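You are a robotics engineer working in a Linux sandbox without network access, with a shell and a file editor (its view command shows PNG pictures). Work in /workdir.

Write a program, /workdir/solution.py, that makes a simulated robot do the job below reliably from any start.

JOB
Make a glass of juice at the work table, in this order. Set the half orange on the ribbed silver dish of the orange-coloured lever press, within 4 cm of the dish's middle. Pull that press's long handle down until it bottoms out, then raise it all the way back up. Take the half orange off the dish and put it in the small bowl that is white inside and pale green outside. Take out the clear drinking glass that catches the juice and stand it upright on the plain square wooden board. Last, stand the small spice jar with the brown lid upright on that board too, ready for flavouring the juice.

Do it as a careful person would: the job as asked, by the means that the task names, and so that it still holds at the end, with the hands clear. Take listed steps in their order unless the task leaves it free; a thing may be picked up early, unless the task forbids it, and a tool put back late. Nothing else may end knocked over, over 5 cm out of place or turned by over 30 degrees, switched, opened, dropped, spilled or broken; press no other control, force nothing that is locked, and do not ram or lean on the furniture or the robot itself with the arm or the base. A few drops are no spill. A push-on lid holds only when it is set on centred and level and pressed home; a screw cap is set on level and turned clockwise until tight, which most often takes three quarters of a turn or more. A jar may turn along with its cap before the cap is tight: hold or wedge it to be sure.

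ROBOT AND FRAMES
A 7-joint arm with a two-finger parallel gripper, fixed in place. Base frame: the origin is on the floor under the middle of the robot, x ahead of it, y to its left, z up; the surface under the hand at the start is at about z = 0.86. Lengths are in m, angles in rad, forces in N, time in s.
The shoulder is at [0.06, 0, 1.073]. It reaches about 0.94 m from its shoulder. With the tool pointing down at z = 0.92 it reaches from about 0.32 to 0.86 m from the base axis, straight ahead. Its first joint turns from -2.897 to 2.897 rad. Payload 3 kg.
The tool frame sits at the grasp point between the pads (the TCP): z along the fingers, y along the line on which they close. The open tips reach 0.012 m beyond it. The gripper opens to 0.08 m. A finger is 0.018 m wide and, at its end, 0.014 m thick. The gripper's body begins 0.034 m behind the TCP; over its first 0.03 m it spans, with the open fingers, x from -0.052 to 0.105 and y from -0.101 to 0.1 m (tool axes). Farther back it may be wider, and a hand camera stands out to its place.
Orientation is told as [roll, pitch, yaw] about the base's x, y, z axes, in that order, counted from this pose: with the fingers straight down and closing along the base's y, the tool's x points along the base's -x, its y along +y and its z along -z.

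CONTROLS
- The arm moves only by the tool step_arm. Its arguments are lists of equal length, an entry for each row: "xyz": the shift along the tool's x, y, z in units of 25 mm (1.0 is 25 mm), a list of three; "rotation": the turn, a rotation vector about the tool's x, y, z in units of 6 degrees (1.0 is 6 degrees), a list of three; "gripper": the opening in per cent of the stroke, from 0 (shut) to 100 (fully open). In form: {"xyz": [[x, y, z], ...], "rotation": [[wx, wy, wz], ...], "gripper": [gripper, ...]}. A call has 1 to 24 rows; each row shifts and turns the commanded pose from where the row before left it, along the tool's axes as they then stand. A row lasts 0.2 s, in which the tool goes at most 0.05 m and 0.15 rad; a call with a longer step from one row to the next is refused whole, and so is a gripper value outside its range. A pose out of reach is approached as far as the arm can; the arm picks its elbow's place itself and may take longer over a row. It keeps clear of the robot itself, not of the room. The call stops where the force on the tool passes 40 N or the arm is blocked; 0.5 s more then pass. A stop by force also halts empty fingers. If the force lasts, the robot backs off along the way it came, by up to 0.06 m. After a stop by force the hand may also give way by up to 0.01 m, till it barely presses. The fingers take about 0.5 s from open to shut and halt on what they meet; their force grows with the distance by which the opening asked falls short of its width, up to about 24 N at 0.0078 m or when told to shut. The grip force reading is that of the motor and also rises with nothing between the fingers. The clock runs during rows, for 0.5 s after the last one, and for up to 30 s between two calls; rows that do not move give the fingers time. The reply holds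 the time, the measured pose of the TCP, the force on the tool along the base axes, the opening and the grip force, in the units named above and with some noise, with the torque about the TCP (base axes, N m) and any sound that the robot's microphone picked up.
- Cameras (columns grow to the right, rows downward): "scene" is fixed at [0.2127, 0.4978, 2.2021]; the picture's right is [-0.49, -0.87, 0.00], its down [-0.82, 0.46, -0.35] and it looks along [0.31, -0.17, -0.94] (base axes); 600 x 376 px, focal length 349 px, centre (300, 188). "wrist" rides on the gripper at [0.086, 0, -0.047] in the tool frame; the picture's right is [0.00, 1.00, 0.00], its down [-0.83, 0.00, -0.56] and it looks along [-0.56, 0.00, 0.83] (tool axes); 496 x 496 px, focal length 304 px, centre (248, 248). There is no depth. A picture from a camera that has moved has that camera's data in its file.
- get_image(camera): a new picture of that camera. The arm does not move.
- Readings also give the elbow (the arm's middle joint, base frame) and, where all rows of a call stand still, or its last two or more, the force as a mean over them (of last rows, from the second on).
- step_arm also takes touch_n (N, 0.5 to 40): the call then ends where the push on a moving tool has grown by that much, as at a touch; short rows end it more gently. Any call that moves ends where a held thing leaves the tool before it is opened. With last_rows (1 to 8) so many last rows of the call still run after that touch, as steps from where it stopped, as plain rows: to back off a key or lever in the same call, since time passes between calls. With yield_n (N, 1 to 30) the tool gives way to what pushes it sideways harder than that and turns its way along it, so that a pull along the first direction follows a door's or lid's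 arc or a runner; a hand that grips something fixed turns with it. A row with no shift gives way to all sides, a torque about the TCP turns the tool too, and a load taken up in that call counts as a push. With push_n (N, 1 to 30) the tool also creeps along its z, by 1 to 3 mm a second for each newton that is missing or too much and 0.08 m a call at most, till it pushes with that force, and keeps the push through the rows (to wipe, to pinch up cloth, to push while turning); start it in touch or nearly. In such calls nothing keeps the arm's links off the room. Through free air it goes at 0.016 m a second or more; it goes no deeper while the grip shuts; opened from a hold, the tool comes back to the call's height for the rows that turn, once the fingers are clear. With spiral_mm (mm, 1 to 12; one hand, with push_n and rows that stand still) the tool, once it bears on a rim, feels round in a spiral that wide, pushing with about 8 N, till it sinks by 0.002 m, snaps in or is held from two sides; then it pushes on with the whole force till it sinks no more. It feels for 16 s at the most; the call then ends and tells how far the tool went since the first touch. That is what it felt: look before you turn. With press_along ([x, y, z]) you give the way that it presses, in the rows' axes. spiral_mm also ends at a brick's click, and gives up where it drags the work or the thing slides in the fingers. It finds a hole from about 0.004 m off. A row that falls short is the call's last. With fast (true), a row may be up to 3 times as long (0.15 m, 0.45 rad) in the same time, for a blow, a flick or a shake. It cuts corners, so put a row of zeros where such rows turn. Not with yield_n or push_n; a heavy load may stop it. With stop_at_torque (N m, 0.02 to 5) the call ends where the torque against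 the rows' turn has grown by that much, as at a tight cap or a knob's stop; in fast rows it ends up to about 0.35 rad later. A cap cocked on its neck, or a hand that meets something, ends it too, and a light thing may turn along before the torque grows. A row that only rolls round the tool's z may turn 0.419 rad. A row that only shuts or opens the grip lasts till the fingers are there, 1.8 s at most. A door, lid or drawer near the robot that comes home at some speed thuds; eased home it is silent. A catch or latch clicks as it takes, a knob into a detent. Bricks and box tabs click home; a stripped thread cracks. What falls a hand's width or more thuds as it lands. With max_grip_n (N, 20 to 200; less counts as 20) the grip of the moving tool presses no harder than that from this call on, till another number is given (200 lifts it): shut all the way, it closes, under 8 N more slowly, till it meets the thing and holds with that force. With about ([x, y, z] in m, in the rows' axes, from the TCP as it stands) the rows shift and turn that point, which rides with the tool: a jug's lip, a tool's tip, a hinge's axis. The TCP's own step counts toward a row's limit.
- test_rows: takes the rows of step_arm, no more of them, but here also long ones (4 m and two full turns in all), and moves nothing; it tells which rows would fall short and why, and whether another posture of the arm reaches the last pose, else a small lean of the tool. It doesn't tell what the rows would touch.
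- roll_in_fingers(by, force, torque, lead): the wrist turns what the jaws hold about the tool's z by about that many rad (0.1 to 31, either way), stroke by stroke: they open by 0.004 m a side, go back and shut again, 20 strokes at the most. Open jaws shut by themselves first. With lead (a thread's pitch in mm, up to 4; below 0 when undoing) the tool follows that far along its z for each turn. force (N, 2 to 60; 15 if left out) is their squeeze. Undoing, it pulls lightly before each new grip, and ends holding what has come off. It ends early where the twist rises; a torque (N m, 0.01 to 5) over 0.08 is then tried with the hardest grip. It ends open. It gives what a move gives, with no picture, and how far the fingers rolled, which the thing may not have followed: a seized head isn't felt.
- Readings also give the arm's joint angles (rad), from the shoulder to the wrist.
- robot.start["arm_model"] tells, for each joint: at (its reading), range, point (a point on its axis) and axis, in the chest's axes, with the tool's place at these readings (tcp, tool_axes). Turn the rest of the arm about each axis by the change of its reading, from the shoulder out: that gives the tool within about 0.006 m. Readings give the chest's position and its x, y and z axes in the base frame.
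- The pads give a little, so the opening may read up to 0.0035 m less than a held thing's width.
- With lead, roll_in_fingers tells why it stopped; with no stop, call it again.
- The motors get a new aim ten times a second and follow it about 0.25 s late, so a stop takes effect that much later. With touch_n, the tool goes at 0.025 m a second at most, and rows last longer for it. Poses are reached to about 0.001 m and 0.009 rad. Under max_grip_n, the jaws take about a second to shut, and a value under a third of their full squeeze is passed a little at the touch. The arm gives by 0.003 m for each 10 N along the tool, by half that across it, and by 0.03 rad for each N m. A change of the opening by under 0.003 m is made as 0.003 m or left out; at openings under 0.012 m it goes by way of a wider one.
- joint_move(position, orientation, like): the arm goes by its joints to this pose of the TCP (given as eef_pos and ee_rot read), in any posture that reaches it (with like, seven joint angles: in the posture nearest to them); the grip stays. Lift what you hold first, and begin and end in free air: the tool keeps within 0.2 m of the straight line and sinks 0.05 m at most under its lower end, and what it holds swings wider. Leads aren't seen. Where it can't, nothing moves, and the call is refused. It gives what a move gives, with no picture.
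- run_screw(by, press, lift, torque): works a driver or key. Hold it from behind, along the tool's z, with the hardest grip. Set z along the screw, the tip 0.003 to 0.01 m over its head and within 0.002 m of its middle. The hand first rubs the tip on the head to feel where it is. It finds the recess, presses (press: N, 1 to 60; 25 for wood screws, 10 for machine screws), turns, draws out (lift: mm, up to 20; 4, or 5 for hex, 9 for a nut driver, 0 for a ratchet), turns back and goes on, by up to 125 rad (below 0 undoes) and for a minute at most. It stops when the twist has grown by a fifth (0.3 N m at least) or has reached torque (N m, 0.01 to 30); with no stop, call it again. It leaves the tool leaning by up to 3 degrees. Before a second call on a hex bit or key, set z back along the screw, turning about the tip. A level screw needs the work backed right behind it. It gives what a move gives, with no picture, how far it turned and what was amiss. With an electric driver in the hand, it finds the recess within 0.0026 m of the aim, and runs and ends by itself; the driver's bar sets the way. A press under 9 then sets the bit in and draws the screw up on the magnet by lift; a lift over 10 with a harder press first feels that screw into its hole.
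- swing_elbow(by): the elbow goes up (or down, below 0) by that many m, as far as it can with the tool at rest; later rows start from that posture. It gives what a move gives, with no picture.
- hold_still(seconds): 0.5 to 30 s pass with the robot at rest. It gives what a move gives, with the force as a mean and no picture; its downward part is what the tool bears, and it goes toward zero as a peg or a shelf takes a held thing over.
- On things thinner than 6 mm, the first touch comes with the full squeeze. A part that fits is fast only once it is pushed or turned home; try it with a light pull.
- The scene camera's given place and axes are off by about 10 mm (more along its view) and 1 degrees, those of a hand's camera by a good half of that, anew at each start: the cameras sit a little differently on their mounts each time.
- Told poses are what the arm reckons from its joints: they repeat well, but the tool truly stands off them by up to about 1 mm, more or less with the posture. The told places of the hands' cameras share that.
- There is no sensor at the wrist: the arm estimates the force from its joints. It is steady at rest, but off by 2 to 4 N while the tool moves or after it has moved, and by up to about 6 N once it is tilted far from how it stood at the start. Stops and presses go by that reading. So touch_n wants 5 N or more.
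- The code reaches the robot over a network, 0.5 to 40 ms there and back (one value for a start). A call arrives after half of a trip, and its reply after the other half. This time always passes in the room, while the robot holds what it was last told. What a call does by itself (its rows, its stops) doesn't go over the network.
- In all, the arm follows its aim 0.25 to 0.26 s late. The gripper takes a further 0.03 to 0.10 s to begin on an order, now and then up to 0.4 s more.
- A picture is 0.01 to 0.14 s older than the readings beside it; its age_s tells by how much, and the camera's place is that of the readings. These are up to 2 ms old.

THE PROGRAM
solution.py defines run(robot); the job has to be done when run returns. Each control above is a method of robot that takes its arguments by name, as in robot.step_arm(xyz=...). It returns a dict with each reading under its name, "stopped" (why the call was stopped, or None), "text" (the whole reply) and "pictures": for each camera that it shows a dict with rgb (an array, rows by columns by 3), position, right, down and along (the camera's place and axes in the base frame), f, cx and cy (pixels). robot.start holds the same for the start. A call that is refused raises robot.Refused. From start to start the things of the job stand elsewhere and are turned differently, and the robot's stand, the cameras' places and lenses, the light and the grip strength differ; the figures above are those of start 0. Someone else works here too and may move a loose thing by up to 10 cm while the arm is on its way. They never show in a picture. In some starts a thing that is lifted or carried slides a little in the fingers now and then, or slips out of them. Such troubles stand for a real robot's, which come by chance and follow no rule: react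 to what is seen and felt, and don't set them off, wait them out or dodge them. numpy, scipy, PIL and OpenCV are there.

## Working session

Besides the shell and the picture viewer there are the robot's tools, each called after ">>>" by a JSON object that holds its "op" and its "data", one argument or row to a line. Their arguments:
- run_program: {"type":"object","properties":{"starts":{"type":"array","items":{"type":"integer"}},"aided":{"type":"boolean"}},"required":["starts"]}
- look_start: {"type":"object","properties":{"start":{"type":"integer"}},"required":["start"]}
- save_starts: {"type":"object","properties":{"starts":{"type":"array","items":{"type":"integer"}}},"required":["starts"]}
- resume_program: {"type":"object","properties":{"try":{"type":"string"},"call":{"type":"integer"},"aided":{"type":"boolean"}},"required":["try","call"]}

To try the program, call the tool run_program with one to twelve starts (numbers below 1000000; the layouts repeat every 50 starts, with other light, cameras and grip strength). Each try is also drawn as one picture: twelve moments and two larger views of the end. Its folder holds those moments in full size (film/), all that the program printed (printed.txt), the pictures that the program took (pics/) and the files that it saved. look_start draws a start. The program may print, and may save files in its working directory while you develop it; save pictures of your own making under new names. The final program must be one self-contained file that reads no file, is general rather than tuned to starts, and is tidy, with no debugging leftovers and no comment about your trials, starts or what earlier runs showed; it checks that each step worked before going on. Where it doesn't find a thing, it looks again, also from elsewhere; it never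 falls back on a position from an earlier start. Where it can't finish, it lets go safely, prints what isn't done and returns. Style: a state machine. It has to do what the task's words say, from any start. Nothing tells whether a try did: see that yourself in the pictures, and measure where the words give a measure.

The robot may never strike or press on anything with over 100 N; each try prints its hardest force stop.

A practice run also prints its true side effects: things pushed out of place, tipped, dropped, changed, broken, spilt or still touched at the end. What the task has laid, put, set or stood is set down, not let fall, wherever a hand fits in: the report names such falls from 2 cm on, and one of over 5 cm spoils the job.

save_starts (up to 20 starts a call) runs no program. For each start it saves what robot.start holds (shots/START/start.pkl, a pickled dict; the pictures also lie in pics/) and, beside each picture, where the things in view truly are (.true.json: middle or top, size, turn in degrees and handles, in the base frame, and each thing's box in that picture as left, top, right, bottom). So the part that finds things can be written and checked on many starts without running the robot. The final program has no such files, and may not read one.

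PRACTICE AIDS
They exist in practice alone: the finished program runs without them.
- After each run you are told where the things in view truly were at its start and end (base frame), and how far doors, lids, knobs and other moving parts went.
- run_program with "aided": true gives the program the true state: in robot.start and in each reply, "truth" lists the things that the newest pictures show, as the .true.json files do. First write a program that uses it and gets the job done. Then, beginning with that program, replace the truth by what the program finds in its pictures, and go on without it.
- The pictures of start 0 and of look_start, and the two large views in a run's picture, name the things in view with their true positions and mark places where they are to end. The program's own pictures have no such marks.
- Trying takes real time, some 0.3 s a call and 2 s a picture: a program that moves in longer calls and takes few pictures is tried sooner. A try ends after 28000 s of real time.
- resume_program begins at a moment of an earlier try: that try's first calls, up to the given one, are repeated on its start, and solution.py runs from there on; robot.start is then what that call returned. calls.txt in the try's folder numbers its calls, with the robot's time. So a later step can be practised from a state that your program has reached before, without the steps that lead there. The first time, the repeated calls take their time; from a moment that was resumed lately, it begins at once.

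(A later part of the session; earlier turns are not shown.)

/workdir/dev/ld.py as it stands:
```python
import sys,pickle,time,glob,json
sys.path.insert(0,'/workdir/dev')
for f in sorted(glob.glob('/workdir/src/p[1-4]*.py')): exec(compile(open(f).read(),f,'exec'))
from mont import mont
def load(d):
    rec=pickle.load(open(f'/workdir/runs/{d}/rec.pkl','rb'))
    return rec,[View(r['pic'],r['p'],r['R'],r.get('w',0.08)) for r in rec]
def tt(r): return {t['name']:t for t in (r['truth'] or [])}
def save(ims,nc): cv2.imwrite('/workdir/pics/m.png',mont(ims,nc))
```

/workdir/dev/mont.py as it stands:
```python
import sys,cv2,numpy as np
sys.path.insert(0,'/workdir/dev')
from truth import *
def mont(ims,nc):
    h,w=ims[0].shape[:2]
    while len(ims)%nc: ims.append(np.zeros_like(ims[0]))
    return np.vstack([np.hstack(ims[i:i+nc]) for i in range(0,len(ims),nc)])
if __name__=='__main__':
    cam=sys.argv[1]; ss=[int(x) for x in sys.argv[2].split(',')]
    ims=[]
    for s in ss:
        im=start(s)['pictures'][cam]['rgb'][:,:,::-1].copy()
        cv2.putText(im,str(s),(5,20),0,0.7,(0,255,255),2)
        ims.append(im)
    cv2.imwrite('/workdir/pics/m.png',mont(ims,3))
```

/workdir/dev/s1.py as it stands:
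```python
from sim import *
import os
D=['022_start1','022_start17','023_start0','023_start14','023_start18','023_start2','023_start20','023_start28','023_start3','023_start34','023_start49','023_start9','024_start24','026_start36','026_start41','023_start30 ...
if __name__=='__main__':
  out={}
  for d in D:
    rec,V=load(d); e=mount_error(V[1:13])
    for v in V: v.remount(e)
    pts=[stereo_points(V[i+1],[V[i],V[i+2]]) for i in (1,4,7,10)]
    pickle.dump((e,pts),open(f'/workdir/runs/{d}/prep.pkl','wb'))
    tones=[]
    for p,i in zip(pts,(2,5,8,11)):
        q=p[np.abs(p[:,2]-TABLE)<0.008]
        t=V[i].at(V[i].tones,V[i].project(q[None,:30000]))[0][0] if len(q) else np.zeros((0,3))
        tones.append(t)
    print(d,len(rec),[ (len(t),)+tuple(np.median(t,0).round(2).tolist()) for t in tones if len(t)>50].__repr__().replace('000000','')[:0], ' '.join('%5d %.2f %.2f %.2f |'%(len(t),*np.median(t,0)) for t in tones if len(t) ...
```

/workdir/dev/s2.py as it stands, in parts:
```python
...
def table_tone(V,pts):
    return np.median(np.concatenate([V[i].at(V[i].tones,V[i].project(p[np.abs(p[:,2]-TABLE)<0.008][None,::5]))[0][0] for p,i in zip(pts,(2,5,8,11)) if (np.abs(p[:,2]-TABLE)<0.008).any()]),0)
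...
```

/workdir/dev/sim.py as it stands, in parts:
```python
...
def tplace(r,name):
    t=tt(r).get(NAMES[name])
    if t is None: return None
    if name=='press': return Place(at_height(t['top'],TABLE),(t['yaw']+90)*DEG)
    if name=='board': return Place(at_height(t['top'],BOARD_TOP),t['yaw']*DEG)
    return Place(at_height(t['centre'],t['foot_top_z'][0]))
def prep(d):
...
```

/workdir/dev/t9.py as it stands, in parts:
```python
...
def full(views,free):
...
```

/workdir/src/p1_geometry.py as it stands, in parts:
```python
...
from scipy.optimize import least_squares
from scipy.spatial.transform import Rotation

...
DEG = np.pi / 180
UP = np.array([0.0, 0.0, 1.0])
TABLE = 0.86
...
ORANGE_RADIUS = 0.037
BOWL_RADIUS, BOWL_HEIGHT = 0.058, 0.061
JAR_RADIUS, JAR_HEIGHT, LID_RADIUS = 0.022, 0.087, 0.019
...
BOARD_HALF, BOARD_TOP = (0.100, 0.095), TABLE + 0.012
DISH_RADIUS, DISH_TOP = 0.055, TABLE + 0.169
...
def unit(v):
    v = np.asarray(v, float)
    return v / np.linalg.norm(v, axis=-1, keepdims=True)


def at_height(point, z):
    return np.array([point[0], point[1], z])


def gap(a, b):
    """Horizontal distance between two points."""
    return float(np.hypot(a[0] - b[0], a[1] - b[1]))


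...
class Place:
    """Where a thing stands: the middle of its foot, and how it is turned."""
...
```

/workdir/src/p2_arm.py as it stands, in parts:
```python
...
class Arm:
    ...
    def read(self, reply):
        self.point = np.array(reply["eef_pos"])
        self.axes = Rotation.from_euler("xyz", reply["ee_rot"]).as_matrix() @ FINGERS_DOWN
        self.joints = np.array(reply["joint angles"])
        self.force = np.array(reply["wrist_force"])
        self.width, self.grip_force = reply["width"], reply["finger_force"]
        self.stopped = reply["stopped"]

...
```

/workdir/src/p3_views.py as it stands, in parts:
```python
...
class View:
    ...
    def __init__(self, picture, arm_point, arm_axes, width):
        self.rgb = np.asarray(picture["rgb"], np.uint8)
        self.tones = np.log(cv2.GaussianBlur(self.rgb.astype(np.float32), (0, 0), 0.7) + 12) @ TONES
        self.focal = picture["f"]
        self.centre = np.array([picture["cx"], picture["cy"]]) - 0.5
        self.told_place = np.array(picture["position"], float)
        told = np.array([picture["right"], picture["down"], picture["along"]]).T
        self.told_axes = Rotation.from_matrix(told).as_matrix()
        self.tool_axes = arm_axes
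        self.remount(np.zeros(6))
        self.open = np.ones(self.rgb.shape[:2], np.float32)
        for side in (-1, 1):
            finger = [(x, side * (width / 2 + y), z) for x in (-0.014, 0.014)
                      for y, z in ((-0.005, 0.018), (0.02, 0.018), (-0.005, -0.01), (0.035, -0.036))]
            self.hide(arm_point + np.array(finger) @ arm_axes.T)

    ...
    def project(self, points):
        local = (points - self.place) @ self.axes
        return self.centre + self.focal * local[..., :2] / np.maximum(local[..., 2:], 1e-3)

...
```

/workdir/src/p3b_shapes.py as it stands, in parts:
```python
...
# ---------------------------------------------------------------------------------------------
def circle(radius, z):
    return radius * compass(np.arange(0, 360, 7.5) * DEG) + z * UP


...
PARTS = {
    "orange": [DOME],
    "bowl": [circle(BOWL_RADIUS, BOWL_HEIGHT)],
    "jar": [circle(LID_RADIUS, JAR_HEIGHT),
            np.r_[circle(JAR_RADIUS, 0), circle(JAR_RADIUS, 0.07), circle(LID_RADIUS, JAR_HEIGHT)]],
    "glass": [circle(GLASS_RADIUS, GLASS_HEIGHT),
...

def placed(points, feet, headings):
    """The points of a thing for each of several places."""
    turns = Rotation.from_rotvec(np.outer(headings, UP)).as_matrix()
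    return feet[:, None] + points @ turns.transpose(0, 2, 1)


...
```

View /workdir/pics/m.png

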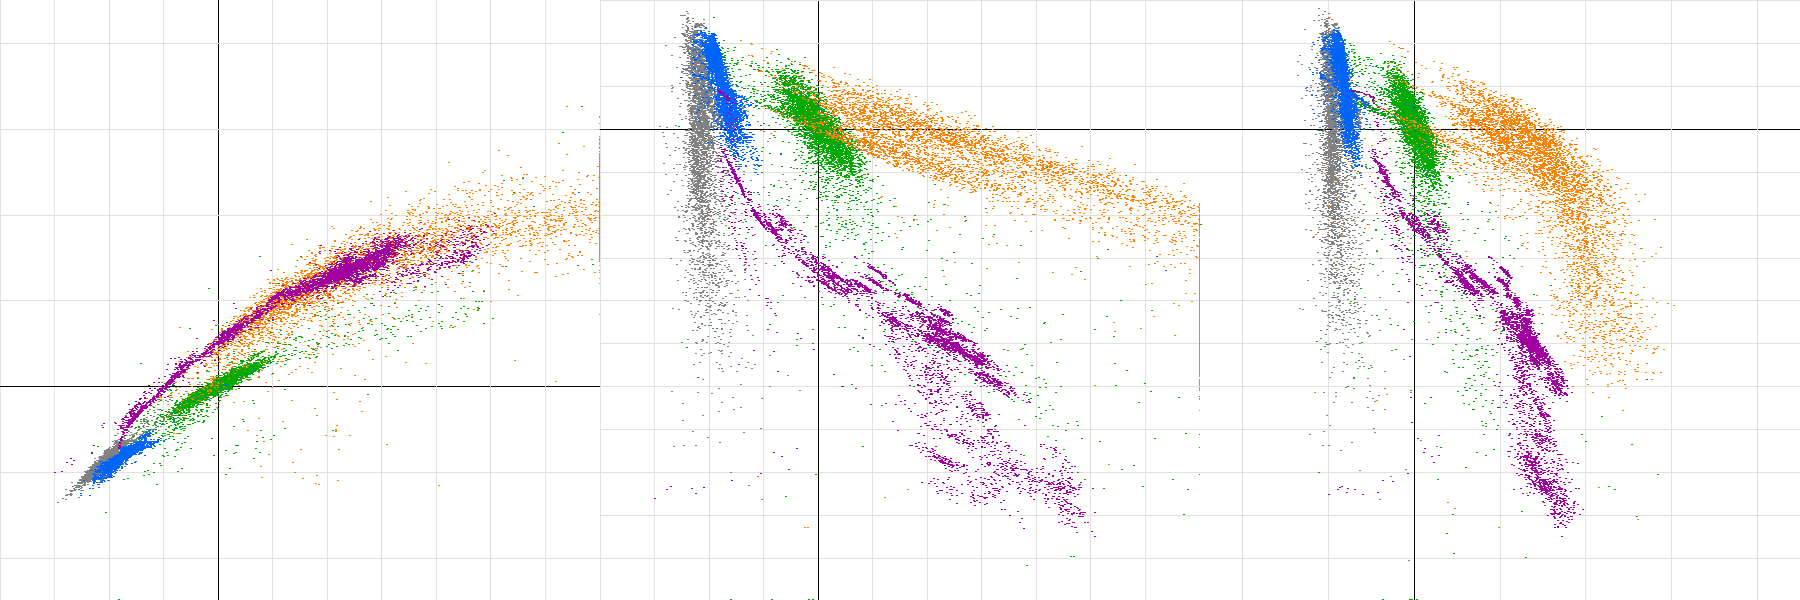

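```bash
cd /workdir/src; python - <<'E'
s=open('p3b_shapes.py').read()
i=s.index('def placed(')
s=s[:i]+'''# The level disc (radius, height) that shows a thing's colour from above.
FACES = {"orange": (0.028, 0.02), "bowl": (0.05, BOWL_HEIGHT), "jar": (0.015, JAR_HEIGHT),
         "press": (0.05, DISH_TOP - TABLE), "board": (0.09, 0)}
# Conditions on the tones, counted from the table's: weights of lightness, warmth and redness, and
# an offset. A colour fits where all sums are above zero.
COLOURS = {
    "orange": [(3, 0, 12, -0.9), (0, 0, 12, -0.6)],
    "bowl": [(0, -8, 0, -1.6), (3, 0, 0, 1.5)],
    "jar": [(-3, -3, 0, -1.0), (0, -6, 14, -0.2)],
    "press": [(0, -8, 0, -2.2)],
    "board": [(0, 8, 0, 2.4), (-3, 0, -12, 1.5), (3, 3, 0, 1.2)],
}


def likeness(name, tones):
    """How well, from 0 to 1, tones fit a thing's colour."""
    conditions = np.array(COLOURS[name], np.float32)
    return np.clip(0.5 + (tones @ conditions[:, :3].T + conditions[:, 3]).min(-1), 0, 1)


def placed(points, place):
    """The points of a thing that stands in the given place."""
    return place.point + Rotation.from_rotvec(place.heading * UP).apply(points)


def outline(view, points, count=48):
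    """Evenly spaced points on the outline of a convex part as a view shows it, and the outward
    directions in the picture."""
    pixels = view.project(points)
    corners = cv2.convexHull(pixels.astype(np.float32), returnPoints=False)[:, 0]
    corners = np.r_[corners, corners[0]]
    sides = np.diff(pixels[corners], axis=0)
    lengths = np.r_[0, np.cumsum(np.linalg.norm(sides, axis=1))]
    at = np.interp((np.arange(count) + 0.5) / count * lengths[-1], lengths, np.arange(len(corners)))
    side, share = at.astype(int), (at % 1)[:, None]
    return (points[corners[side]] * (1 - share) + points[corners[side + 1]] * share,
            unit(sides[side] @ [[0, -1], [1, 0]]))


def edge_support(views, parts, place, shifts, blur):
    """For each shift of a thing: how clearly, from 0 to 1, the views show a change of tone across
    its outlines. Also the share of the outlines that is in view."""
    total, count = np.zeros(len(shifts)), 1e-6
    for view, part in product(views, parts):
        points, outward = outline(view, placed(part, place))
        pixels = view.project(points + shifts[:, None])
        reach = max(1.5, blur * view.focal / np.linalg.norm(view.place - place.point))
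        (inside, seen), (outside, also) = (view.at(view.tones, pixels + side * reach * outward)
                                           for side in (-1, 1))
        seen = (seen & also).mean(0) > 0.8
        change = ((inside - outside) * seen[:, None]).reshape(len(shifts), -1, 3, 3).mean(2)
        strength = np.linalg.norm(change * [1, 1, 1.5], axis=-1)
        total += (strength / (strength + 0.2)).sum(1)
        count += seen.sum() / 3
    return total / count, count / (16 * len(views) * len(parts))


def fit(views, parts, place, swing=0.0):
    """The place near the given one, turned by up to swing, that the views bear out best; with its
    support and the share of the outlines that is in view."""
    for step in (0.0036, 0.0015, 0.0005):
        shifts = step * np.array(list(product(range(-5, 6), range(-5, 6), [0])))
        turn, trials = step / 0.08, []
        for heading in place.heading + np.arange(-int(swing / turn), int(swing / turn) + 1) * turn:
            support, share = edge_support(views, parts, Place(place.point, heading), shifts, step)
            trials.append((Place(place.point + shifts[support.argmax()], heading), support.max(), share))
        place, support, share = max(trials, key=lambda trial: trial[1])
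        swing = min(swing, turn)
    return place, support, share


def colour_fit(name, views, place, table_tone):
    """How well, from 0 to 1, a thing's colour shows in the given place."""
    radius, height = FACES[name]
    face = place.point + np.concatenate([circle(share * radius, height) for share in (0.4, 0.7, 1)])
    tones, seen = zip(*(view.at(view.tones, view.project(face[None])) for view in views))
    return (likeness(name, np.array(tones) - table_tone) * seen).sum() / (np.sum(seen) + 5)


def likely_places(name, views, foot, table_tone, count=4):
    """Where the views, laid onto a level plane, show a patch of a thing's colour and size. The
    board is told from the table by its height."""
    cell, (radius, height) = 0.005, FACES[name]
    xs, ys = np.arange(-0.1, 1.15, cell), np.arange(-1.05, 1.05, cell)
    plane = np.stack(np.meshgrid(xs, ys, [foot + height], indexing="ij"), -1)[:, :, 0]
    span = np.arange(-int(2 * radius / cell) - 1, int(2 * radius / cell) + 2) * cell
    out = np.hypot(span, span[:, None])
    disc, ring = out <= radius, (out > 1.3 * radius + 0.004) & (out < 1.6 * radius + 0.012)
    total, weight = 0, 0.7
    for view in views:
        tones, seen = view.at(view.tones, view.project(plane))
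        value = likeness(name, tones - table_tone)
        if name == "board":
            rise = view.points[:, 2] - view.table_height
            raised = view.points[np.abs(rise - (BOARD_TOP - TABLE)) < 0.005]
            counts = np.histogram2d(*raised.T[:2], [np.append(xs, 9), np.append(ys, 9)])[0]
            value, seen = value * (cv2.blur(counts, (3, 3)) > 0.2), seen & (len(raised) > 0)
        inner, inner_seen, outer, outer_seen = (cv2.filter2D(image.astype(np.float32), -1, mask / mask.sum())
                                                for mask in (disc, ring) for image in (value * seen, seen))
        total += inner - 0.7 * inner_seen * outer / (outer_seen + 0.05)
        weight += inner_seen
    response, places = total / weight, []
    for _ in range(count):
        peak = plane.reshape(-1, 3)[response.argmax()]
        places.append(Place(at_height(peak, foot)))
        response[np.linalg.norm(plane - peak, axis=-1) < radius + 0.015] = -1
    return places
'''
open('p3b_shapes.py','w').write(s)
s=open('p3_views.py').read()
s=s.replace("        self.tool_axes = arm_axes\n","        self.tool_axes = arm_axes\n        self.points, self.table_height = np.zeros((0, 3)), TABLE  # known where depth is measured\n")
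open('p3_views.py','w').write(s)
E
cd ../dev; cat > s3.py <<'E'
from sim import *
from s1 import D
from s2 import table_tone
def ready(d):
    rec,V,pts=prep(d); T=table_tone(V,pts)
    for p,i in zip(pts,(2,5,8,11)):
        V[i].points=p; near=p[np.abs(p[:,2]-TABLE)<0.02,2]
        V[i].table_height=np.median(near) if len(near)>500 else TABLE
    return rec,V,T
def seeing(views,name,pl):
    r,h=FACES[name]
    return [v for v in views if v.at(v.open,v.project((pl.point+circle(r,h))[None]))[1].mean()>0.5]
if __name__=='__main__':
  for d in D[:17]:
    rec,V,T=ready(d); o=f'{d[4:]:8s}'; t0=time.time()
    for n in ('press','orange','bowl','jar','board'):
        t=tplace(rec[12],n); R=[]
        for k,c in enumerate(likely_places(n,V[1:13],t.point[2].round(3),T)):
            vs=seeing(V[1:13],n,c)
            if not vs: continue
            f,s,sh=fit(vs,PARTS[n][:1] if n=='press' else PARTS[n],c,swing=np.pi/2*(n=='board'))
            R.append((gap(f.point,t.point),k,s,colour_fit(n,vs,f,T)))
        good=[r for r in R if r[0]<0.02]; bad=[r for r in R if r[0]>=0.03]
        g=max(good,key=lambda r:r[2]) if good else None; b=max(bad,key=lambda r:r[2]*r[3])
        o+=' | '+('#%d %2.0f %.2f %.2f'%(g[1],g[0]*1000,g[2],g[3]) if g else '-- miss --     ')+' / %.2f %.2f'%b[2:]
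    print(o,'%.0fs'%(time.time()-t0))
E
python s3.py
```

```text
start1   | #0  1 0.70 0.99 / 0.50 0.87 | #0  1 0.81 0.99 / 0.65 0.78 | #0  1 0.73 1.00 / 0.35 0.92 | #0  0 0.63 0.97 / 0.54 0.87 | #0  2 0.46 0.99 / 0.46 0.97 4s
start17  | #0  4 0.71 0.95 / 0.52 0.93 | #1  1 0.77 0.70 / 0.64 0.84 | #0  0 0.75 0.96 / 0.33 0.82 | #0  2 0.63 0.99 / 0.65 0.93 | #0  4 0.49 0.99 / 0.48 0.82 4s
start0   | #0  2 0.71 0.99 / 0.50 0.96 | #0  1 0.80 0.99 / 0.61 0.93 | #0  4 0.75 0.99 / 0.48 0.70 | #0  2 0.64 0.83 / 0.49 0.98 | #1 17 0.54 0.99 / 0.53 0.91 4s
start14  | #0  2 0.73 0.98 / 0.52 0.91 | #0  2 0.78 0.98 / 0.64 0.95 | #0  2 0.80 0.99 / 0.47 0.70 | #0  1 0.65 0.97 / 0.62 0.85 | #1  1 0.55 0.99 / 0.49 0.86 5s
start18  | #0  1 0.76 0.98 / 0.51 0.89 | #0  1 0.80 0.99 / 0.77 0.83 | #0  0 0.76 0.99 / 0.49 0.69 | #0  3 0.69 0.90 / 0.50 0.98 | #1  0 0.52 0.99 / 0.45 0.97 4s
start2   | #0  4 0.69 0.97 / 0.50 0.90 | #0  1 0.75 0.99 / 0.72 0.87 | #0  1 0.72 0.99 / 0.33 0.93 | #0  1 0.68 0.87 / 0.49 0.99 | #2  2 0.49 0.99 / 0.40 0.90 4s
start20  | #0  2 0.68 0.99 / 0.54 0.94 | #0  3 0.73 0.99 / 0.56 0.86 | #0  3 0.67 0.92 / 0.31 0.87 | #0  2 0.62 0.98 / 0.43 0.98 | #0  5 0.56 0.99 / 0.41 0.91 5s
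start28  | #0  5 0.65 0.98 / 0.51 0.99 | #0  3 0.65 0.98 / 0.66 0.90 | #0  3 0.67 0.99 / 0.42 0.87 | -- miss --      / 0.60 0.66 | #1  3 0.46 1.00 / 0.47 0.89 4s
start3   | #0  1 0.71 0.99 / 0.50 0.91 | #0  3 0.74 0.99 / 0.66 0.83 | #0  4 0.74 0.99 / 0.43 0.74 | #0  3 0.65 0.95 / 0.59 0.83 | -- miss --      / 0.49 0.99 4s
start34  | #0  4 0.56 0.96 / 0.47 0.87 | #2  1 0.66 0.58 / 0.77 0.91 | #0  1 0.60 0.99 / 0.38 0.73 | #0  1 0.57 0.72 / 0.60 0.94 | #0  2 0.54 0.84 / 0.40 0.78 4s
start49  | #0  2 0.73 0.99 / 0.55 0.96 | #0  2 0.80 0.99 / 0.67 0.58 | #0  1 0.73 0.99 / 0.47 0.80 | #0  3 0.63 0.90 / 0.47 0.98 | #1  2 0.51 0.99 / 0.49 0.86 5s
start9   | #0  3 0.69 0.98 / 0.50 0.85 | #0  2 0.78 0.99 / 0.63 0.79 | #0  1 0.75 0.99 / 0.34 0.92 | #0  2 0.63 0.87 / 0.58 0.72 | -- miss --      / 0.51 0.99 4s
start24  | #0  1 0.73 0.99 / 0.52 0.88 | #0  4 0.84 0.99 / 0.69 0.90 | #0  4 0.77 0.97 / 0.33 0.93 | #0  3 0.65 0.94 / 0.53 0.98 | #0  3 0.53 0.99 / 0.52 0.87 5s
start36  | #0  0 0.73 0.99 / 0.48 0.93 | #0  2 0.81 0.98 / 0.64 0.78 | #0  1 0.74 0.99 / 0.47 0.76 | #0  2 0.65 0.99 / 0.51 0.98 | #0  3 0.46 0.99 / 0.46 0.87 5s
start41  | #0  1 0.73 0.98 / 0.46 0.92 | #0  1 0.76 0.99 / 0.69 0.92 | #0  3 0.75 0.99 / 0.34 0.91 | #0  2 0.67 0.95 / 0.51 0.97 | #1  2 0.50 0.99 / 0.52 0.91 4s
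start30  | #0  2 0.69 0.99 / 0.54 0.99 | #0  2 0.73 0.99 / 0.65 0.84 | #0  2 0.74 0.98 / 0.45 0.69 | #0  2 0.62 0.74 / 0.65 0.55 | #0  2 0.49 1.00 / 0.49 0.90 4s
start5   | #0  1 0.67 0.99 / 0.49 0.89 | #0  2 0.77 0.99 / 0.72 0.83 | #0  2 0.73 0.99 / 0.42 0.71 | #0  2 0.66 0.99 / 0.48 0.99 | #0  3 0.56 0.99 / 0.41 0.89 4s
```

```bash
cd /workdir/src; python - <<'E'
s=open('p3b_shapes.py').read()
i=s.index('def edge_support('); j=s.index('def fit(')
s=s[:i]+'''def edge_support(views, parts, place, shifts, blur):
    """For each shift of a thing: how much more the tones change across its outlines than along
    them, up to 1. Also the share of the outlines that is in view."""
    total, count = np.zeros(len(shifts)), 1e-6
    for view, part in product(views, parts):
        points, outward = outline(view, placed(part, place))
        pixels = view.project(points + shifts[:, None])
        reach = max(1.5, blur * view.focal / np.linalg.norm(view.place - place.point))
        steps = reach * np.array([outward, -outward, outward @ QUARTER_TURN, -outward @ QUARTER_TURN])
        tones, seen = map(np.array, zip(*(view.at(view.tones, pixels + step) for step in steps)))
        seen = seen.mean((0, 1)) > 0.8
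        across, along = (((tones[::2] - tones[1::2]) * [1, 1, 1.5]) ** 2).sum(-1)
        across, along = np.sqrt(across), np.sqrt(along)
        total += ((across - along) / (across + along + CC))[:, seen].sum(1)
        count += seen.sum()
    return total / count, count / (len(points) * len(views) * len(parts))


'''+s[j:]
s=s.replace("unit(sides[side] @ [[0, -1], [1, 0]])","unit(sides[side] @ QUARTER_TURN)").replace("def circle(","QUARTER_TURN = np.array([[0, -1], [1, 0]])\nCC = 0.1\n\n\ndef circle(",1)
open('p3b_shapes.py','w').write(s)
E
cd ../dev; python s3.py
```

```text
start1   | #0  1 0.65 0.99 / 0.27 0.93 | #0  1 0.75 0.99 / 0.27 0.79 | #0  1 0.71 1.00 / 0.21 0.99 | #0  0 0.42 0.97 / 0.18 0.86 | #0  2 0.42 0.99 / 0.28 0.97 5s
start17  | #0  1 0.65 0.98 / 0.25 0.99 | #1  1 0.69 0.70 / 0.21 0.80 | #0  1 0.70 0.96 / 0.20 0.98 | #0  2 0.40 0.99 / 0.16 0.99 | #0  1 0.45 0.99 / 0.25 0.86 5s
start0   | #0  2 0.67 0.99 / 0.29 0.99 | #0  1 0.76 0.99 / 0.24 0.75 | #0  4 0.73 0.99 / 0.23 0.92 | #0  1 0.45 0.84 / 0.15 0.98 | #1 17 0.49 0.99 / 0.24 0.93 5s
start14  | #0  2 0.65 0.99 / 0.27 0.92 | #0  2 0.70 0.98 / 0.22 0.78 | #0  3 0.75 0.99 / 0.23 0.90 | #0  1 0.46 0.97 / 0.11 0.91 | #1  2 0.48 0.99 / 0.25 0.87 5s
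start18  | #0  1 0.68 0.98 / 0.29 0.99 | #0  1 0.73 0.99 / 0.21 0.84 | #0  1 0.72 0.99 / 0.20 0.99 | #0  1 0.44 0.90 / 0.18 0.97 | #1  0 0.46 0.99 / 0.25 0.97 5s
start2   | #0  1 0.65 0.99 / 0.27 0.99 | #0  1 0.69 0.99 / 0.22 0.86 | #0  1 0.72 0.99 / 0.20 0.99 | #0  1 0.47 0.86 / 0.21 0.98 | #2  2 0.44 0.99 / 0.21 0.90 5s
start20  | #0  2 0.65 0.99 / 0.28 0.94 | #0  2 0.68 0.99 / 0.19 0.59 | #0  3 0.65 0.92 / 0.18 0.91 | #0  2 0.44 0.98 / 0.20 0.84 | #0  4 0.54 0.99 / 0.25 0.95 5s
start28  | #0  5 0.63 0.98 / 0.23 0.99 | #0  3 0.61 0.98 / 0.22 0.87 | #0  4 0.68 0.99 / 0.20 0.99 | -- miss --      / 0.18 0.94 | #1  4 0.46 1.00 / 0.29 0.89 6s
start3   | #0  3 0.67 0.99 / 0.28 0.99 | #0  3 0.68 0.99 / 0.22 0.86 | #0  4 0.74 0.99 / 0.20 0.99 | #0  4 0.44 0.96 / 0.11 0.72 | #1  3 0.47 0.99 / 0.26 0.89 5s
start34  | #0  2 0.52 0.97 / 0.24 0.92 | #2  1 0.60 0.58 / 0.19 0.86 | #0  1 0.63 0.99 / 0.14 0.83 | #0  1 0.45 0.72 / 0.13 0.94 | #0  1 0.54 0.84 / 0.24 0.78 4s
start49  | #0  2 0.68 0.99 / 0.20 0.97 | #0  2 0.73 0.99 / 0.22 0.69 | #0  1 0.68 0.99 / 0.35 0.62 | #0  4 0.39 0.91 / 0.15 0.96 | #1  2 0.47 0.99 / 0.20 0.85 6s
start9   | #0  1 0.67 0.99 / 0.27 0.93 | #0  1 0.71 0.99 / 0.18 0.89 | #0  1 0.71 0.99 / 0.22 0.91 | #0  1 0.48 0.87 / 0.19 0.35 | #0  0 0.48 0.99 / 0.25 0.93 5s
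start24  | #0  3 0.68 0.99 / 0.27 0.93 | #0  4 0.78 0.99 / 0.21 0.89 | #0  3 0.70 0.96 / 0.20 0.99 | #0  4 0.46 0.95 / 0.21 0.98 | #0  4 0.48 0.99 / 0.27 0.94 6s
start36  | #0  1 0.67 0.99 / 0.26 0.99 | #0  2 0.72 0.98 / 0.24 0.81 | #0  1 0.73 0.99 / 0.21 0.98 | #0  2 0.41 0.99 / 0.25 0.97 | #0  4 0.44 0.99 / 0.28 0.83 5s
start41  | #0  1 0.67 0.98 / 0.29 0.99 | #0  2 0.70 0.98 / 0.20 0.66 | #0  3 0.71 0.98 / 0.21 0.91 | #0  2 0.52 0.95 / 0.26 0.97 | #1  1 0.45 0.99 / 0.29 0.92 5s
start30  | #0  2 0.67 0.99 / 0.22 0.99 | #0  2 0.67 0.99 / 0.22 0.90 | #0  2 0.70 0.98 / 0.20 0.99 | #0  2 0.46 0.73 / 0.09 0.75 | #0  1 0.45 1.00 / 0.23 0.80 6s
start5   | #0  3 0.66 0.99 / 0.27 0.99 | #0  2 0.72 0.99 / 0.21 0.82 | #0  2 0.74 0.99 / 0.20 0.99 | #0  2 0.43 0.99 / 0.26 0.80 | #0  2 0.53 0.99 / 0.23 0.95 5s
```

```bash
cd /workdir/dev; cat > s4.py <<'E'
from s3 import *
ims=[]
for d in ['023_start0','023_start2','023_start28','023_start34']:
    rec,V,T=ready(d); im=np.zeros((250,420,3),np.uint8)
    for v in V[2:13:3]:
        p=v.points; rise=p[:,2]-v.table_height; k=np.abs(rise-0.005)<0.03; p=p[k]; rise=rise[k]
        c=cv2.applyColorMap(np.clip((rise+0.012)/0.04*255,0,255).astype(np.uint8)[:,None],cv2.COLORMAP_JET)[:,0]
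        i=((1.15-p[:,0])/0.005).astype(int).clip(0,249); j=((1.05-p[:,1])/0.005).astype(int).clip(0,419); im[i,j]=c
    im=cv2.resize(im,None,fx=2,fy=2,interpolation=cv2.INTER_NEAREST)
    for k,c in enumerate(likely_places('board',V[1:13],BOARD_TOP,T)):
        cv2.putText(im,str(k),(int((1.05-c.point[1])/0.0025)-5,int((1.15-c.point[0])/0.0025)+5),0,.7,(255,255,255),2)
    ims.append(im)
save(ims,2)
E
python s4.py
```

```text
(no output)
```

View /workdir/pics/m.png

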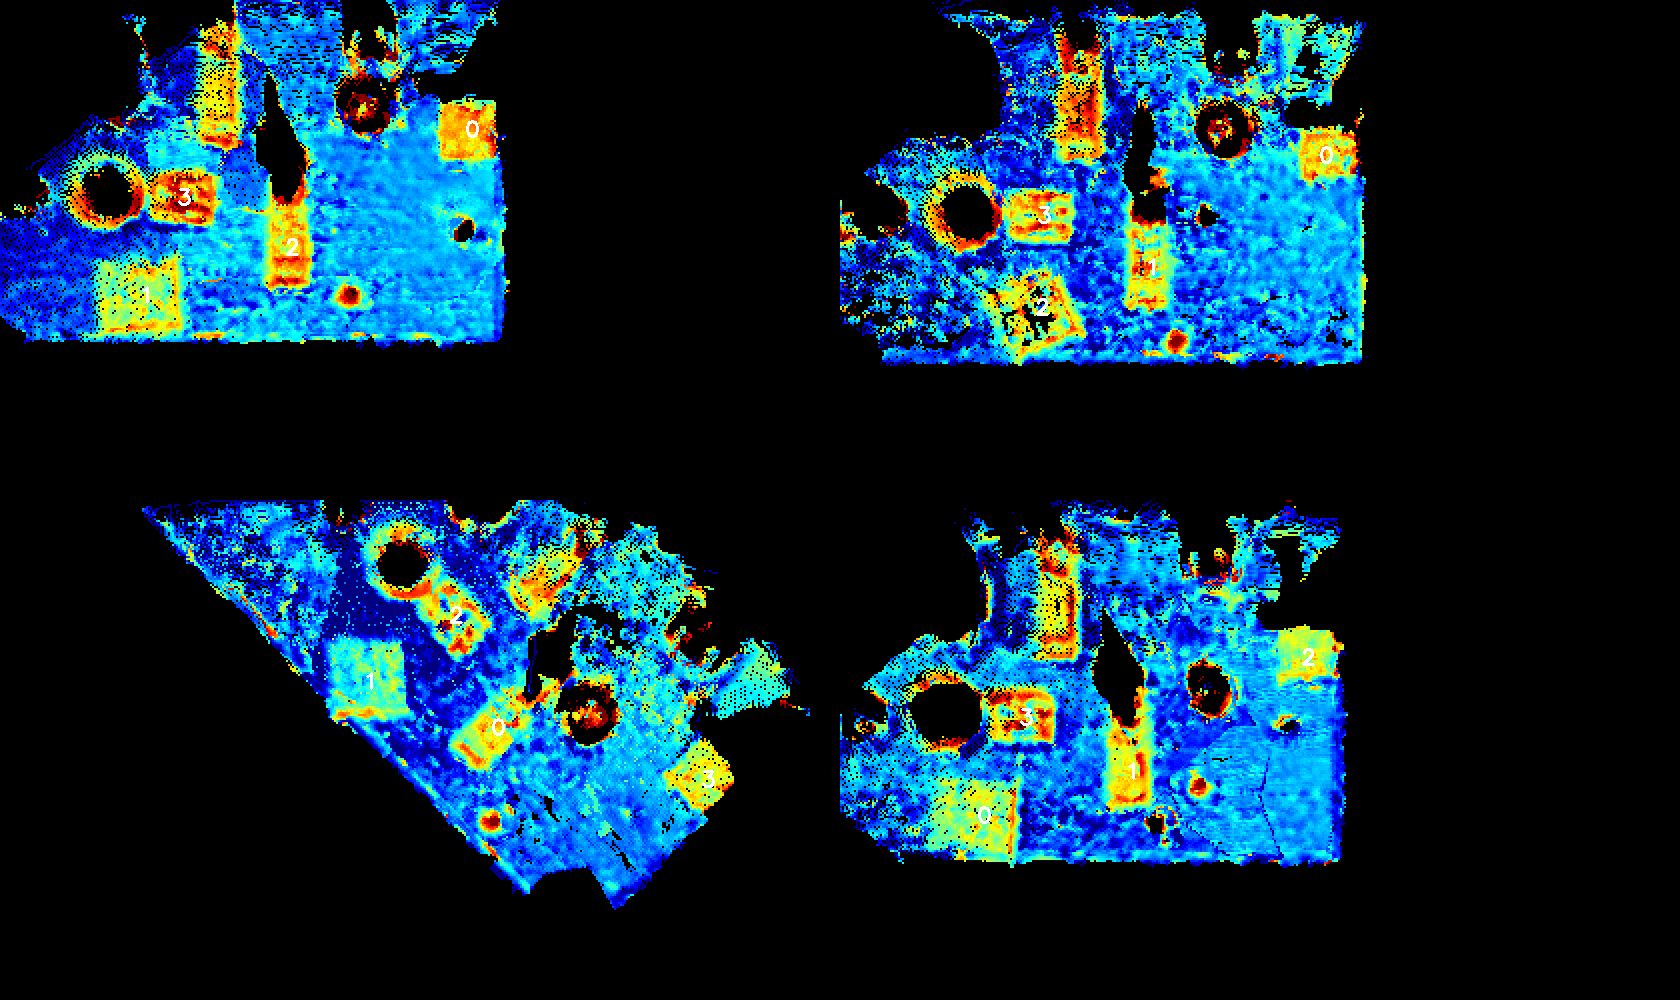

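```bash
cd /workdir/src; cp p3b_shapes.py /workdir/dev/p3b_v1.txt; python - <<'E'
s=open('p3b_shapes.py').read()
i=s.index('def likely_places(')
s=s[:i]+'''def likely_places(name, views, foot, table_tone, count=4):
    """Where the views, laid onto a level plane, show a thing's rim with its colour inside."""
    cell, rim = 0.003, RIMS[name]
    xs, ys = np.arange(-0.1, 1.15, cell), np.arange(-1.05, 1.05, cell)
    plane = np.stack(np.meshgrid(xs, ys, [foot + rim[0, 2]], indexing="ij"), -1)[:, :, 0]
    edges, colour, weight = 0, 0, 0.7
    for view in views:
        tones, seen = view.at(view.tones, view.project(plane))
        down, across = np.gradient(tones, axis=(0, 1))
        slope = down + 1j * across  # squared, it tells an edge's direction whatever its sign
        edges += seen * (slope ** 2).sum(-1) / ((np.abs(slope) ** 2).sum(-1) + 0.03 ** 2)
        colour += seen * likeness(name, tones - table_tone)
        weight += seen
    responses, half = [], int(np.abs(rim[:, :2]).max() * 1.5 / cell) + 3
    headings = np.arange(0, 90, 3) * DEG if name == "board" else [0.0]
    for heading in headings:
        inside = np.zeros((2 * half + 1,) * 2, np.float32)
        corners = placed(rim, Place(np.zeros(3), heading))[:, 1::-1] / cell + half
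        cv2.fillConvexPoly(inside, cv2.convexHull(np.int32(16 * corners)), 1, shift=4)
        down, across = np.gradient(cv2.GaussianBlur(inside, (0, 0), 1))
        border = (down - 1j * across) ** 2
        responses.append(fftconvolve(edges / weight, border / np.abs(border).sum(), "same").real
                         * fftconvolve(colour / weight, inside / inside.sum(), "same"))
    response, turn, places = np.max(responses, 0), np.argmax(responses, 0), []
    for _ in range(count):
        peak = np.unravel_index(response.argmax(), response.shape)
        places.append(Place(at_height(plane[peak], foot), headings[turn[peak]])); places[-1].r = response[peak]
        response[np.linalg.norm(plane - plane[peak], axis=-1) < 0.04] = -1
    return places
'''
s=s.replace('''# The level disc''','''RIMS = {"orange": circle(ORANGE_RADIUS, 0.012), "bowl": PARTS["bowl"][0], "jar": PARTS["jar"][0],
        "press": PARTS["press"][0], "board": PARTS["board"][0]}
# The level disc''')
open('p3b_shapes.py','w').write(s)
s=open('p1_geometry.py').read()
s=s.replace("from scipy.spatial","from scipy.signal import fftconvolve\nfrom scipy.spatial")
open('p1_geometry.py','w').write(s)
E
cd ../dev; cat > s5.py <<'E'
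from s3 import *
for d in D[:17]:
    rec,V,T=ready(d); o=f'{d[4:]:8s}'; t0=time.time()
    for n in ('press','orange','bowl','jar','board'):
        t=tplace(rec[12],n); C=likely_places(n,V[1:13],t.point[2].round(3),T)
        good=[(k,c) for k,c in enumerate(C) if gap(c.point,t.point)<0.03]; bad=[c for c in C if gap(c.point,t.point)>=0.03]
        o+=' | '+('#%d %2.0f %.2f'%(good[0][0],gap(good[0][1].point,t.point)*1000,good[0][1].r) if good else '-- miss --')+' / %.2f'%bad[0].r
    print(o,'%.0fs'%(time.time()-t0))
E
python s5.py
```

```text
start1   | #0  0 0.56 / 0.28 | #0  1 0.60 / 0.22 | #0  1 0.66 / 0.21 | #0  3 0.37 / 0.17 | #0  4 0.36 / 0.31 5s
start17  | #0  2 0.53 / 0.25 | #0  4 0.42 / 0.23 | #0  2 0.59 / 0.20 | #0  3 0.34 / 0.19 | -- miss -- / 0.37 4s
start0   | #0  2 0.55 / 0.29 | #0  1 0.64 / 0.26 | #0  3 0.66 / 0.21 | #0  2 0.33 / 0.16 | #1 11 0.35 / 0.35 4s
start14  | #0  1 0.54 / 0.24 | #0  2 0.55 / 0.26 | #0  3 0.62 / 0.20 | #0  3 0.37 / 0.16 | #1  8 0.30 / 0.31 5s
start18  | #0  1 0.53 / 0.28 | #0  1 0.65 / 0.22 | #0  1 0.62 / 0.21 | #0  1 0.35 / 0.18 | #0  3 0.36 / 0.32 4s
start2   | #0  1 0.57 / 0.29 | #0  2 0.65 / 0.19 | #0  1 0.70 / 0.21 | #0  2 0.38 / 0.19 | #0  2 0.38 / 0.34 4s
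start20  | #0  3 0.59 / 0.23 | #0  1 0.69 / 0.19 | #0  3 0.55 / 0.22 | #0  3 0.39 / 0.17 | #1  6 0.40 / 0.40 5s
start28  | #0  5 0.61 / 0.24 | #0  3 0.59 / 0.27 | #0  2 0.66 / 0.24 | -- miss -- / 0.14 | #0 10 0.40 / 0.37 5s
start3   | #0  3 0.59 / 0.29 | #0  3 0.60 / 0.24 | #0  3 0.70 / 0.21 | #0  4 0.35 / 0.18 | #0  4 0.39 / 0.31 6s
start34  | #0  0 0.49 / 0.21 | #0  1 0.37 / 0.22 | #0  1 0.64 / 0.19 | #0  3 0.28 / 0.15 | #1  2 0.32 / 0.37 5s
start49  | #0  2 0.56 / 0.18 | #0  4 0.68 / 0.20 | #0  2 0.63 / 0.25 | #0  4 0.31 / 0.22 | #0  5 0.38 / 0.38 5s
start9   | #0  0 0.58 / 0.28 | #0  3 0.59 / 0.21 | #0  2 0.64 / 0.21 | #0  1 0.28 / 0.19 | #0  4 0.36 / 0.34 5s
start24  | #0  2 0.57 / 0.27 | #0  4 0.67 / 0.19 | #0  3 0.61 / 0.21 | #0  3 0.37 / 0.18 | #0  0 0.41 / 0.32 5s
start36  | #0  1 0.53 / 0.25 | #0  1 0.53 / 0.24 | #0  2 0.67 / 0.20 | #0  0 0.37 / 0.17 | #0  5 0.39 / 0.33 5s
start41  | #0  2 0.53 / 0.28 | #0  4 0.55 / 0.23 | #0  2 0.62 / 0.21 | #0  1 0.39 / 0.16 | #2  5 0.31 / 0.32 4s
start30  | #0  1 0.60 / 0.22 | #0  2 0.52 / 0.24 | #0  0 0.57 / 0.25 | #0  3 0.27 / 0.21 | #1 10 0.31 / 0.34 5s
start5   | #0  2 0.57 / 0.28 | #0  3 0.67 / 0.21 | #0  1 0.69 / 0.21 | #0  3 0.38 / 0.18 | #0  1 0.41 / 0.34 4s
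```

```bash
cd /workdir/dev; sed -i 's/+ 0.03 \*\* 2)/+ C2 ** 2)/; s/^CC = 0.1/CC = 0.1; C2 = 0.03/' ../src/p3b_shapes.py; cat > s6.py <<'E'
from s3 import *
import ld
R={d:ready(d) for d in []}
for d in D[:17]:
    rec,V,T=ready(d); o=f'{d[4:]:8s}'; t0=time.time()
    for c2 in (0.06,0.1,0.16):
      ld.C2=c2
      for n in ('board',):
        t=tplace(rec[12],n); C=likely_places(n,V[1:13],t.point[2].round(3),T)
        good=[(k,c) for k,c in enumerate(C) if gap(c.point,t.point)<0.03]; bad=[c for c in C if gap(c.point,t.point)>=0.03]
        o+=' | '+('#%d %2.0f %.2f'%(good[0][0],gap(good[0][1].point,t.point)*1000,good[0][1].r) if good else '-- miss --')+' / %.2f'%bad[0].r+' %5.2f %5.2f'%tuple(bad[0].point[:2]-tplace(rec[12],'press').point[:2])
    print(o,'%.0fs'%(time.time()-t0))
E
python s6.py
```

```text
start1   | #1  4 0.27 / 0.29 -0.25 -0.44 | #1  4 0.22 / 0.27 -0.25 -0.44 | -- miss -- / 0.24 -0.25 -0.44 7s
start17  | #3  6 0.23 / 0.31 -0.25 -0.43 | -- miss -- / 0.29 -0.25 -0.43 | -- miss -- / 0.26 -0.25 -0.44 7s
start0   | #1 11 0.29 / 0.33 -0.25 -0.44 | #1 13 0.25 / 0.30 -0.25 -0.44 | #2 13 0.21 / 0.27 -0.25 -0.44 5s
start14  | #1  7 0.26 / 0.29 -0.25 -0.43 | #1  7 0.23 / 0.26 -0.25 -0.43 | #2  7 0.20 / 0.24 -0.25 -0.43 6s
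start18  | #1  3 0.30 / 0.31 -0.25 -0.44 | #1  3 0.24 / 0.28 -0.25 -0.44 | #1  3 0.19 / 0.24 -0.25 -0.44 5s
start2   | #1  2 0.30 / 0.32 -0.25 -0.44 | #1  4 0.25 / 0.30 -0.25 -0.44 | #1  4 0.19 / 0.27 -0.25 -0.44 6s
start20  | #1  4 0.31 / 0.32  0.24  0.22 | #1  1 0.25 / 0.28 -0.25 -0.43 | #2  1 0.21 / 0.25 -0.25 -0.44 6s
start28  | #1 10 0.31 / 0.32  0.33 -0.01 | #2 10 0.24 / 0.27  0.33 -0.01 | -- miss -- / 0.22  0.33 -0.01 6s
start3   | #0  4 0.31 / 0.28 -0.25 -0.43 | #1 29 0.24 / 0.26 -0.25 -0.43 | #1 29 0.21 / 0.23 -0.25 -0.43 5s
start34  | #2  2 0.25 / 0.35 -0.25 -0.44 | #2  2 0.22 / 0.33 -0.25 -0.44 | #2  2 0.18 / 0.29 -0.25 -0.44 5s
start49  | #0  5 0.30 / 0.30  0.24  0.23 | #1  5 0.23 / 0.24  0.24  0.23 | -- miss -- / 0.19  0.38  0.03 5s
start9   | #1  1 0.28 / 0.32 -0.25 -0.44 | #1 29 0.24 / 0.29 -0.25 -0.44 | #1 29 0.20 / 0.26 -0.25 -0.44 5s
start24  | #0  0 0.33 / 0.30 -0.25 -0.43 | #1  4 0.25 / 0.28 -0.25 -0.43 | #1  4 0.20 / 0.26 -0.25 -0.43 5s
start36  | #0  4 0.28 / 0.28  0.24  0.22 | #3  5 0.21 / 0.24 -0.25 -0.44 | -- miss -- / 0.21 -0.25 -0.44 6s
start41  | #3  5 0.27 / 0.30 -0.25 -0.43 | #3  5 0.22 / 0.27 -0.25 -0.43 | -- miss -- / 0.24 -0.25 -0.43 6s
start30  | #1 10 0.27 / 0.30  0.33 -0.01 | #2 10 0.22 / 0.25  0.33 -0.00 | -- miss -- / 0.21  0.33 -0.00 6s
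start5   | #0  1 0.33 / 0.32 -0.25 -0.43 | #1  5 0.27 / 0.30 -0.25 -0.43 | #1  5 0.22 / 0.26 -0.25 -0.43 5s
```

```bash
cd /workdir/src; python - <<'E'
s=open('p3b_shapes.py').read()
i=s.index('def likely_places(')
s=s[:i]+'''def directions(image, faint):
    """The direction of an image's edges as a doubled angle, so that their sign does not count."""
    slope = np.atleast_3d(np.gradient(image, axis=0) + 1j * np.gradient(image, axis=1))
    doubled = (slope ** 2).sum(-1) / ((np.abs(slope) ** 2).sum(-1) + faint ** 2)
    return np.dstack([doubled.real, doubled.imag]).astype(np.float32)


def likely_places(name, views, foot, table_tone, count=4):
    """Where the views, laid onto a level plane, show a thing's rim all round its colour."""
    cell, rim = 0.003, RIMS[name]
    xs, ys = np.arange(-0.15, 1.2, cell), np.arange(-1.1, 1.1, cell)
    plane = np.stack(np.meshgrid(xs, ys, [foot + rim[0, 2]], indexing="ij"), -1)[:, :, 0]
    edges, colour, weight = 0, 0, np.float32(0.7)
    for view in views:
        tones, seen = view.at(view.tones, view.project(plane))
        edges += seen[..., None] * directions(tones, C2)
        colour += seen * likeness(name, tones - table_tone)
        weight += seen
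    edges, colour = edges / weight[..., None], colour / weight
    half = int(np.linalg.norm(rim[0, :2]) / cell) + 4
    around = np.arctan2(*np.mgrid[-half:half + 1, -half:half + 1][::-1])
    headings, responses = np.arange(0, 90, 3) * DEG if name == "board" else [0.0], []
    for heading in headings:
        inside = np.zeros(around.shape, np.float32)
        corners = placed(rim, Place(np.zeros(3), heading))[:, 1::-1] / cell + half
        cv2.fillConvexPoly(inside, cv2.convexHull(np.int32(16 * corners)), 1, shift=4)
        border = directions(cv2.GaussianBlur(inside, (0, 0), 1), 0.3)
        sides = [border * (np.cos(around - heading - k * np.pi / 2) > 0.7)[..., None] for k in range(4)]
        matches = [cv2.matchTemplate(edges, side / np.linalg.norm(side, axis=-1).sum(), cv2.TM_CCORR)
                   for side in sides]
        responses.append(np.sort(matches, 0)[:2].mean(0)
                         * cv2.matchTemplate(colour, inside / inside.sum(), cv2.TM_CCORR))
    plane = plane[half:-half, half:-half]
    response, turn, places = np.max(responses, 0), np.argmax(responses, 0), []
    for _ in range(count):
        peak = np.unravel_index(response.argmax(), response.shape)
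        places.append(Place(at_height(plane[peak], foot), headings[turn[peak]])); places[-1].r = response[peak]
        response[np.linalg.norm(plane - plane[peak], axis=-1) < 0.04] = -1
    return places
'''
open('p3b_shapes.py','w').write(s)
s=open('p1_geometry.py').read()
s=s.replace("from scipy.signal import fftconvolve\n","")
open('p1_geometry.py','w').write(s)
E
cd ../dev; python s5.py
```

```text
start1   | #0  2 0.49 / 0.25 | #0  0 0.56 / 0.08 | #0  3 0.60 / 0.10 | #0  1 0.30 / 0.12 | #0  3 0.26 / 0.19 11s
start17  | #0  1 0.47 / 0.21 | #0  2 0.37 / 0.10 | #0  1 0.52 / 0.08 | #0  3 0.28 / 0.10 | #2  8 0.17 / 0.28 8s
start0   | #0  2 0.52 / 0.26 | #0  3 0.58 / 0.10 | #0  5 0.63 / 0.14 | #0  1 0.26 / 0.12 | #0  8 0.22 / 0.21 8s
start14  | #0  2 0.48 / 0.21 | #0  0 0.50 / 0.10 | #0  0 0.57 / 0.07 | #0  3 0.31 / 0.08 | #1 11 0.17 / 0.20 8s
start18  | #0  1 0.46 / 0.25 | #0  2 0.61 / 0.07 | #0  1 0.55 / 0.12 | #0  1 0.33 / 0.07 | #0  2 0.27 / 0.21 9s
start2   | #0  1 0.53 / 0.26 | #0  3 0.58 / 0.08 | #0  0 0.65 / 0.08 | #0  3 0.28 / 0.10 | #0  2 0.24 / 0.21 8s
start20  | #0  2 0.55 / 0.20 | #0  1 0.62 / 0.08 | #0  2 0.45 / 0.09 | #0  1 0.32 / 0.07 | #1  8 0.27 / 0.28 8s
start28  | #0  4 0.58 / 0.16 | #0  5 0.52 / 0.15 | #0  4 0.62 / 0.15 | -- miss -- / 0.07 | #0  4 0.24 / 0.23 9s
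start3   | #0  4 0.52 / 0.26 | #0  1 0.56 / 0.09 | #0  4 0.67 / 0.13 | #0  4 0.33 / 0.14 | #0  1 0.25 / 0.18 8s
start34  | #0  1 0.42 / 0.13 | #0  1 0.31 / 0.11 | #0  1 0.59 / 0.08 | #0  1 0.26 / 0.10 | #0  5 0.23 / 0.17 8s
start49  | #0  1 0.53 / 0.13 | #0  6 0.62 / 0.08 | #0  1 0.57 / 0.09 | #0  4 0.28 / 0.09 | #0  4 0.30 / 0.27 8s
start9   | #0  1 0.52 / 0.26 | #0  1 0.57 / 0.09 | #0  1 0.60 / 0.10 | #0  2 0.25 / 0.11 | #0  6 0.24 / 0.19 10s
start24  | #0  3 0.53 / 0.24 | #0  3 0.64 / 0.08 | #0  4 0.54 / 0.10 | #0  4 0.33 / 0.08 | #0  1 0.33 / 0.22 8s
start36  | #0  1 0.47 / 0.22 | #0  3 0.49 / 0.10 | #0  1 0.62 / 0.10 | #0  2 0.37 / 0.09 | #0  6 0.29 / 0.24 8s
start41  | #0  1 0.48 / 0.25 | #0  4 0.50 / 0.10 | #0  4 0.58 / 0.07 | #0  3 0.32 / 0.09 | #1  9 0.20 / 0.24 8s
start30  | #0  1 0.53 / 0.18 | #0  1 0.50 / 0.13 | #0  1 0.52 / 0.13 | #0  3 0.21 / 0.18 | #2  5 0.15 / 0.23 7s
start5   | #0  3 0.50 / 0.25 | #0  4 0.60 / 0.10 | #0  2 0.65 / 0.10 | #0  4 0.28 / 0.07 | #0  3 0.27 / 0.21 7s
```

```bash
cd /workdir/dev; cat > s7.py <<'E'
from s3 import *
ims=[]
for d in ['022_start17','023_start30']:
    rec,V,T=ready(d); cell=.003
    xs, ys = np.arange(-0.15, 1.2, cell), np.arange(-1.1, 1.1, cell)
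    plane = np.stack(np.meshgrid(xs, ys, [BOARD_TOP], indexing="ij"), -1)[:, :, 0]
    e=0;w=.7;rgb=0
    for v in V[1:13]:
        t,s=v.at(v.tones,v.project(plane)); e+=s[...,None]*directions(t,.03); w+=s; rgb+=v.at(v.rgb,v.project(plane))[0]*s[...,None].astype(float)
    e/=w[...,None]; rgb=(rgb/np.maximum(w-.7,1)[...,None]).astype(np.uint8)[::-1,::-1,::-1].copy()
    h=np.dstack([(np.arctan2(e[...,1],e[...,0])/np.pi*90+90),np.full(w.shape,255),np.linalg.norm(e,axis=-1)*255]).astype(np.uint8)
    im=cv2.cvtColor(h,cv2.COLOR_HSV2BGR)[::-1,::-1].copy()
    for k,c in enumerate(likely_places('board',V[1:13],BOARD_TOP,T)):
        q=placed(RIMS['board'],c)[[0,1,3,2]]; px=np.c_[(1.1-q[:,1])/cell,(1.2-q[:,0])/cell].astype(np.int32)
        cv2.putText(rgb,str(k),tuple(px.mean(0).astype(int).tolist()),0,.7,(255,0,0),2)
        for p in px: cv2.circle(rgb,tuple(p.tolist()),2,(255,0,0),-1)
    ims+=[rgb,im]
save(ims,2)
E
python s7.py
```

```text
(no output)
```

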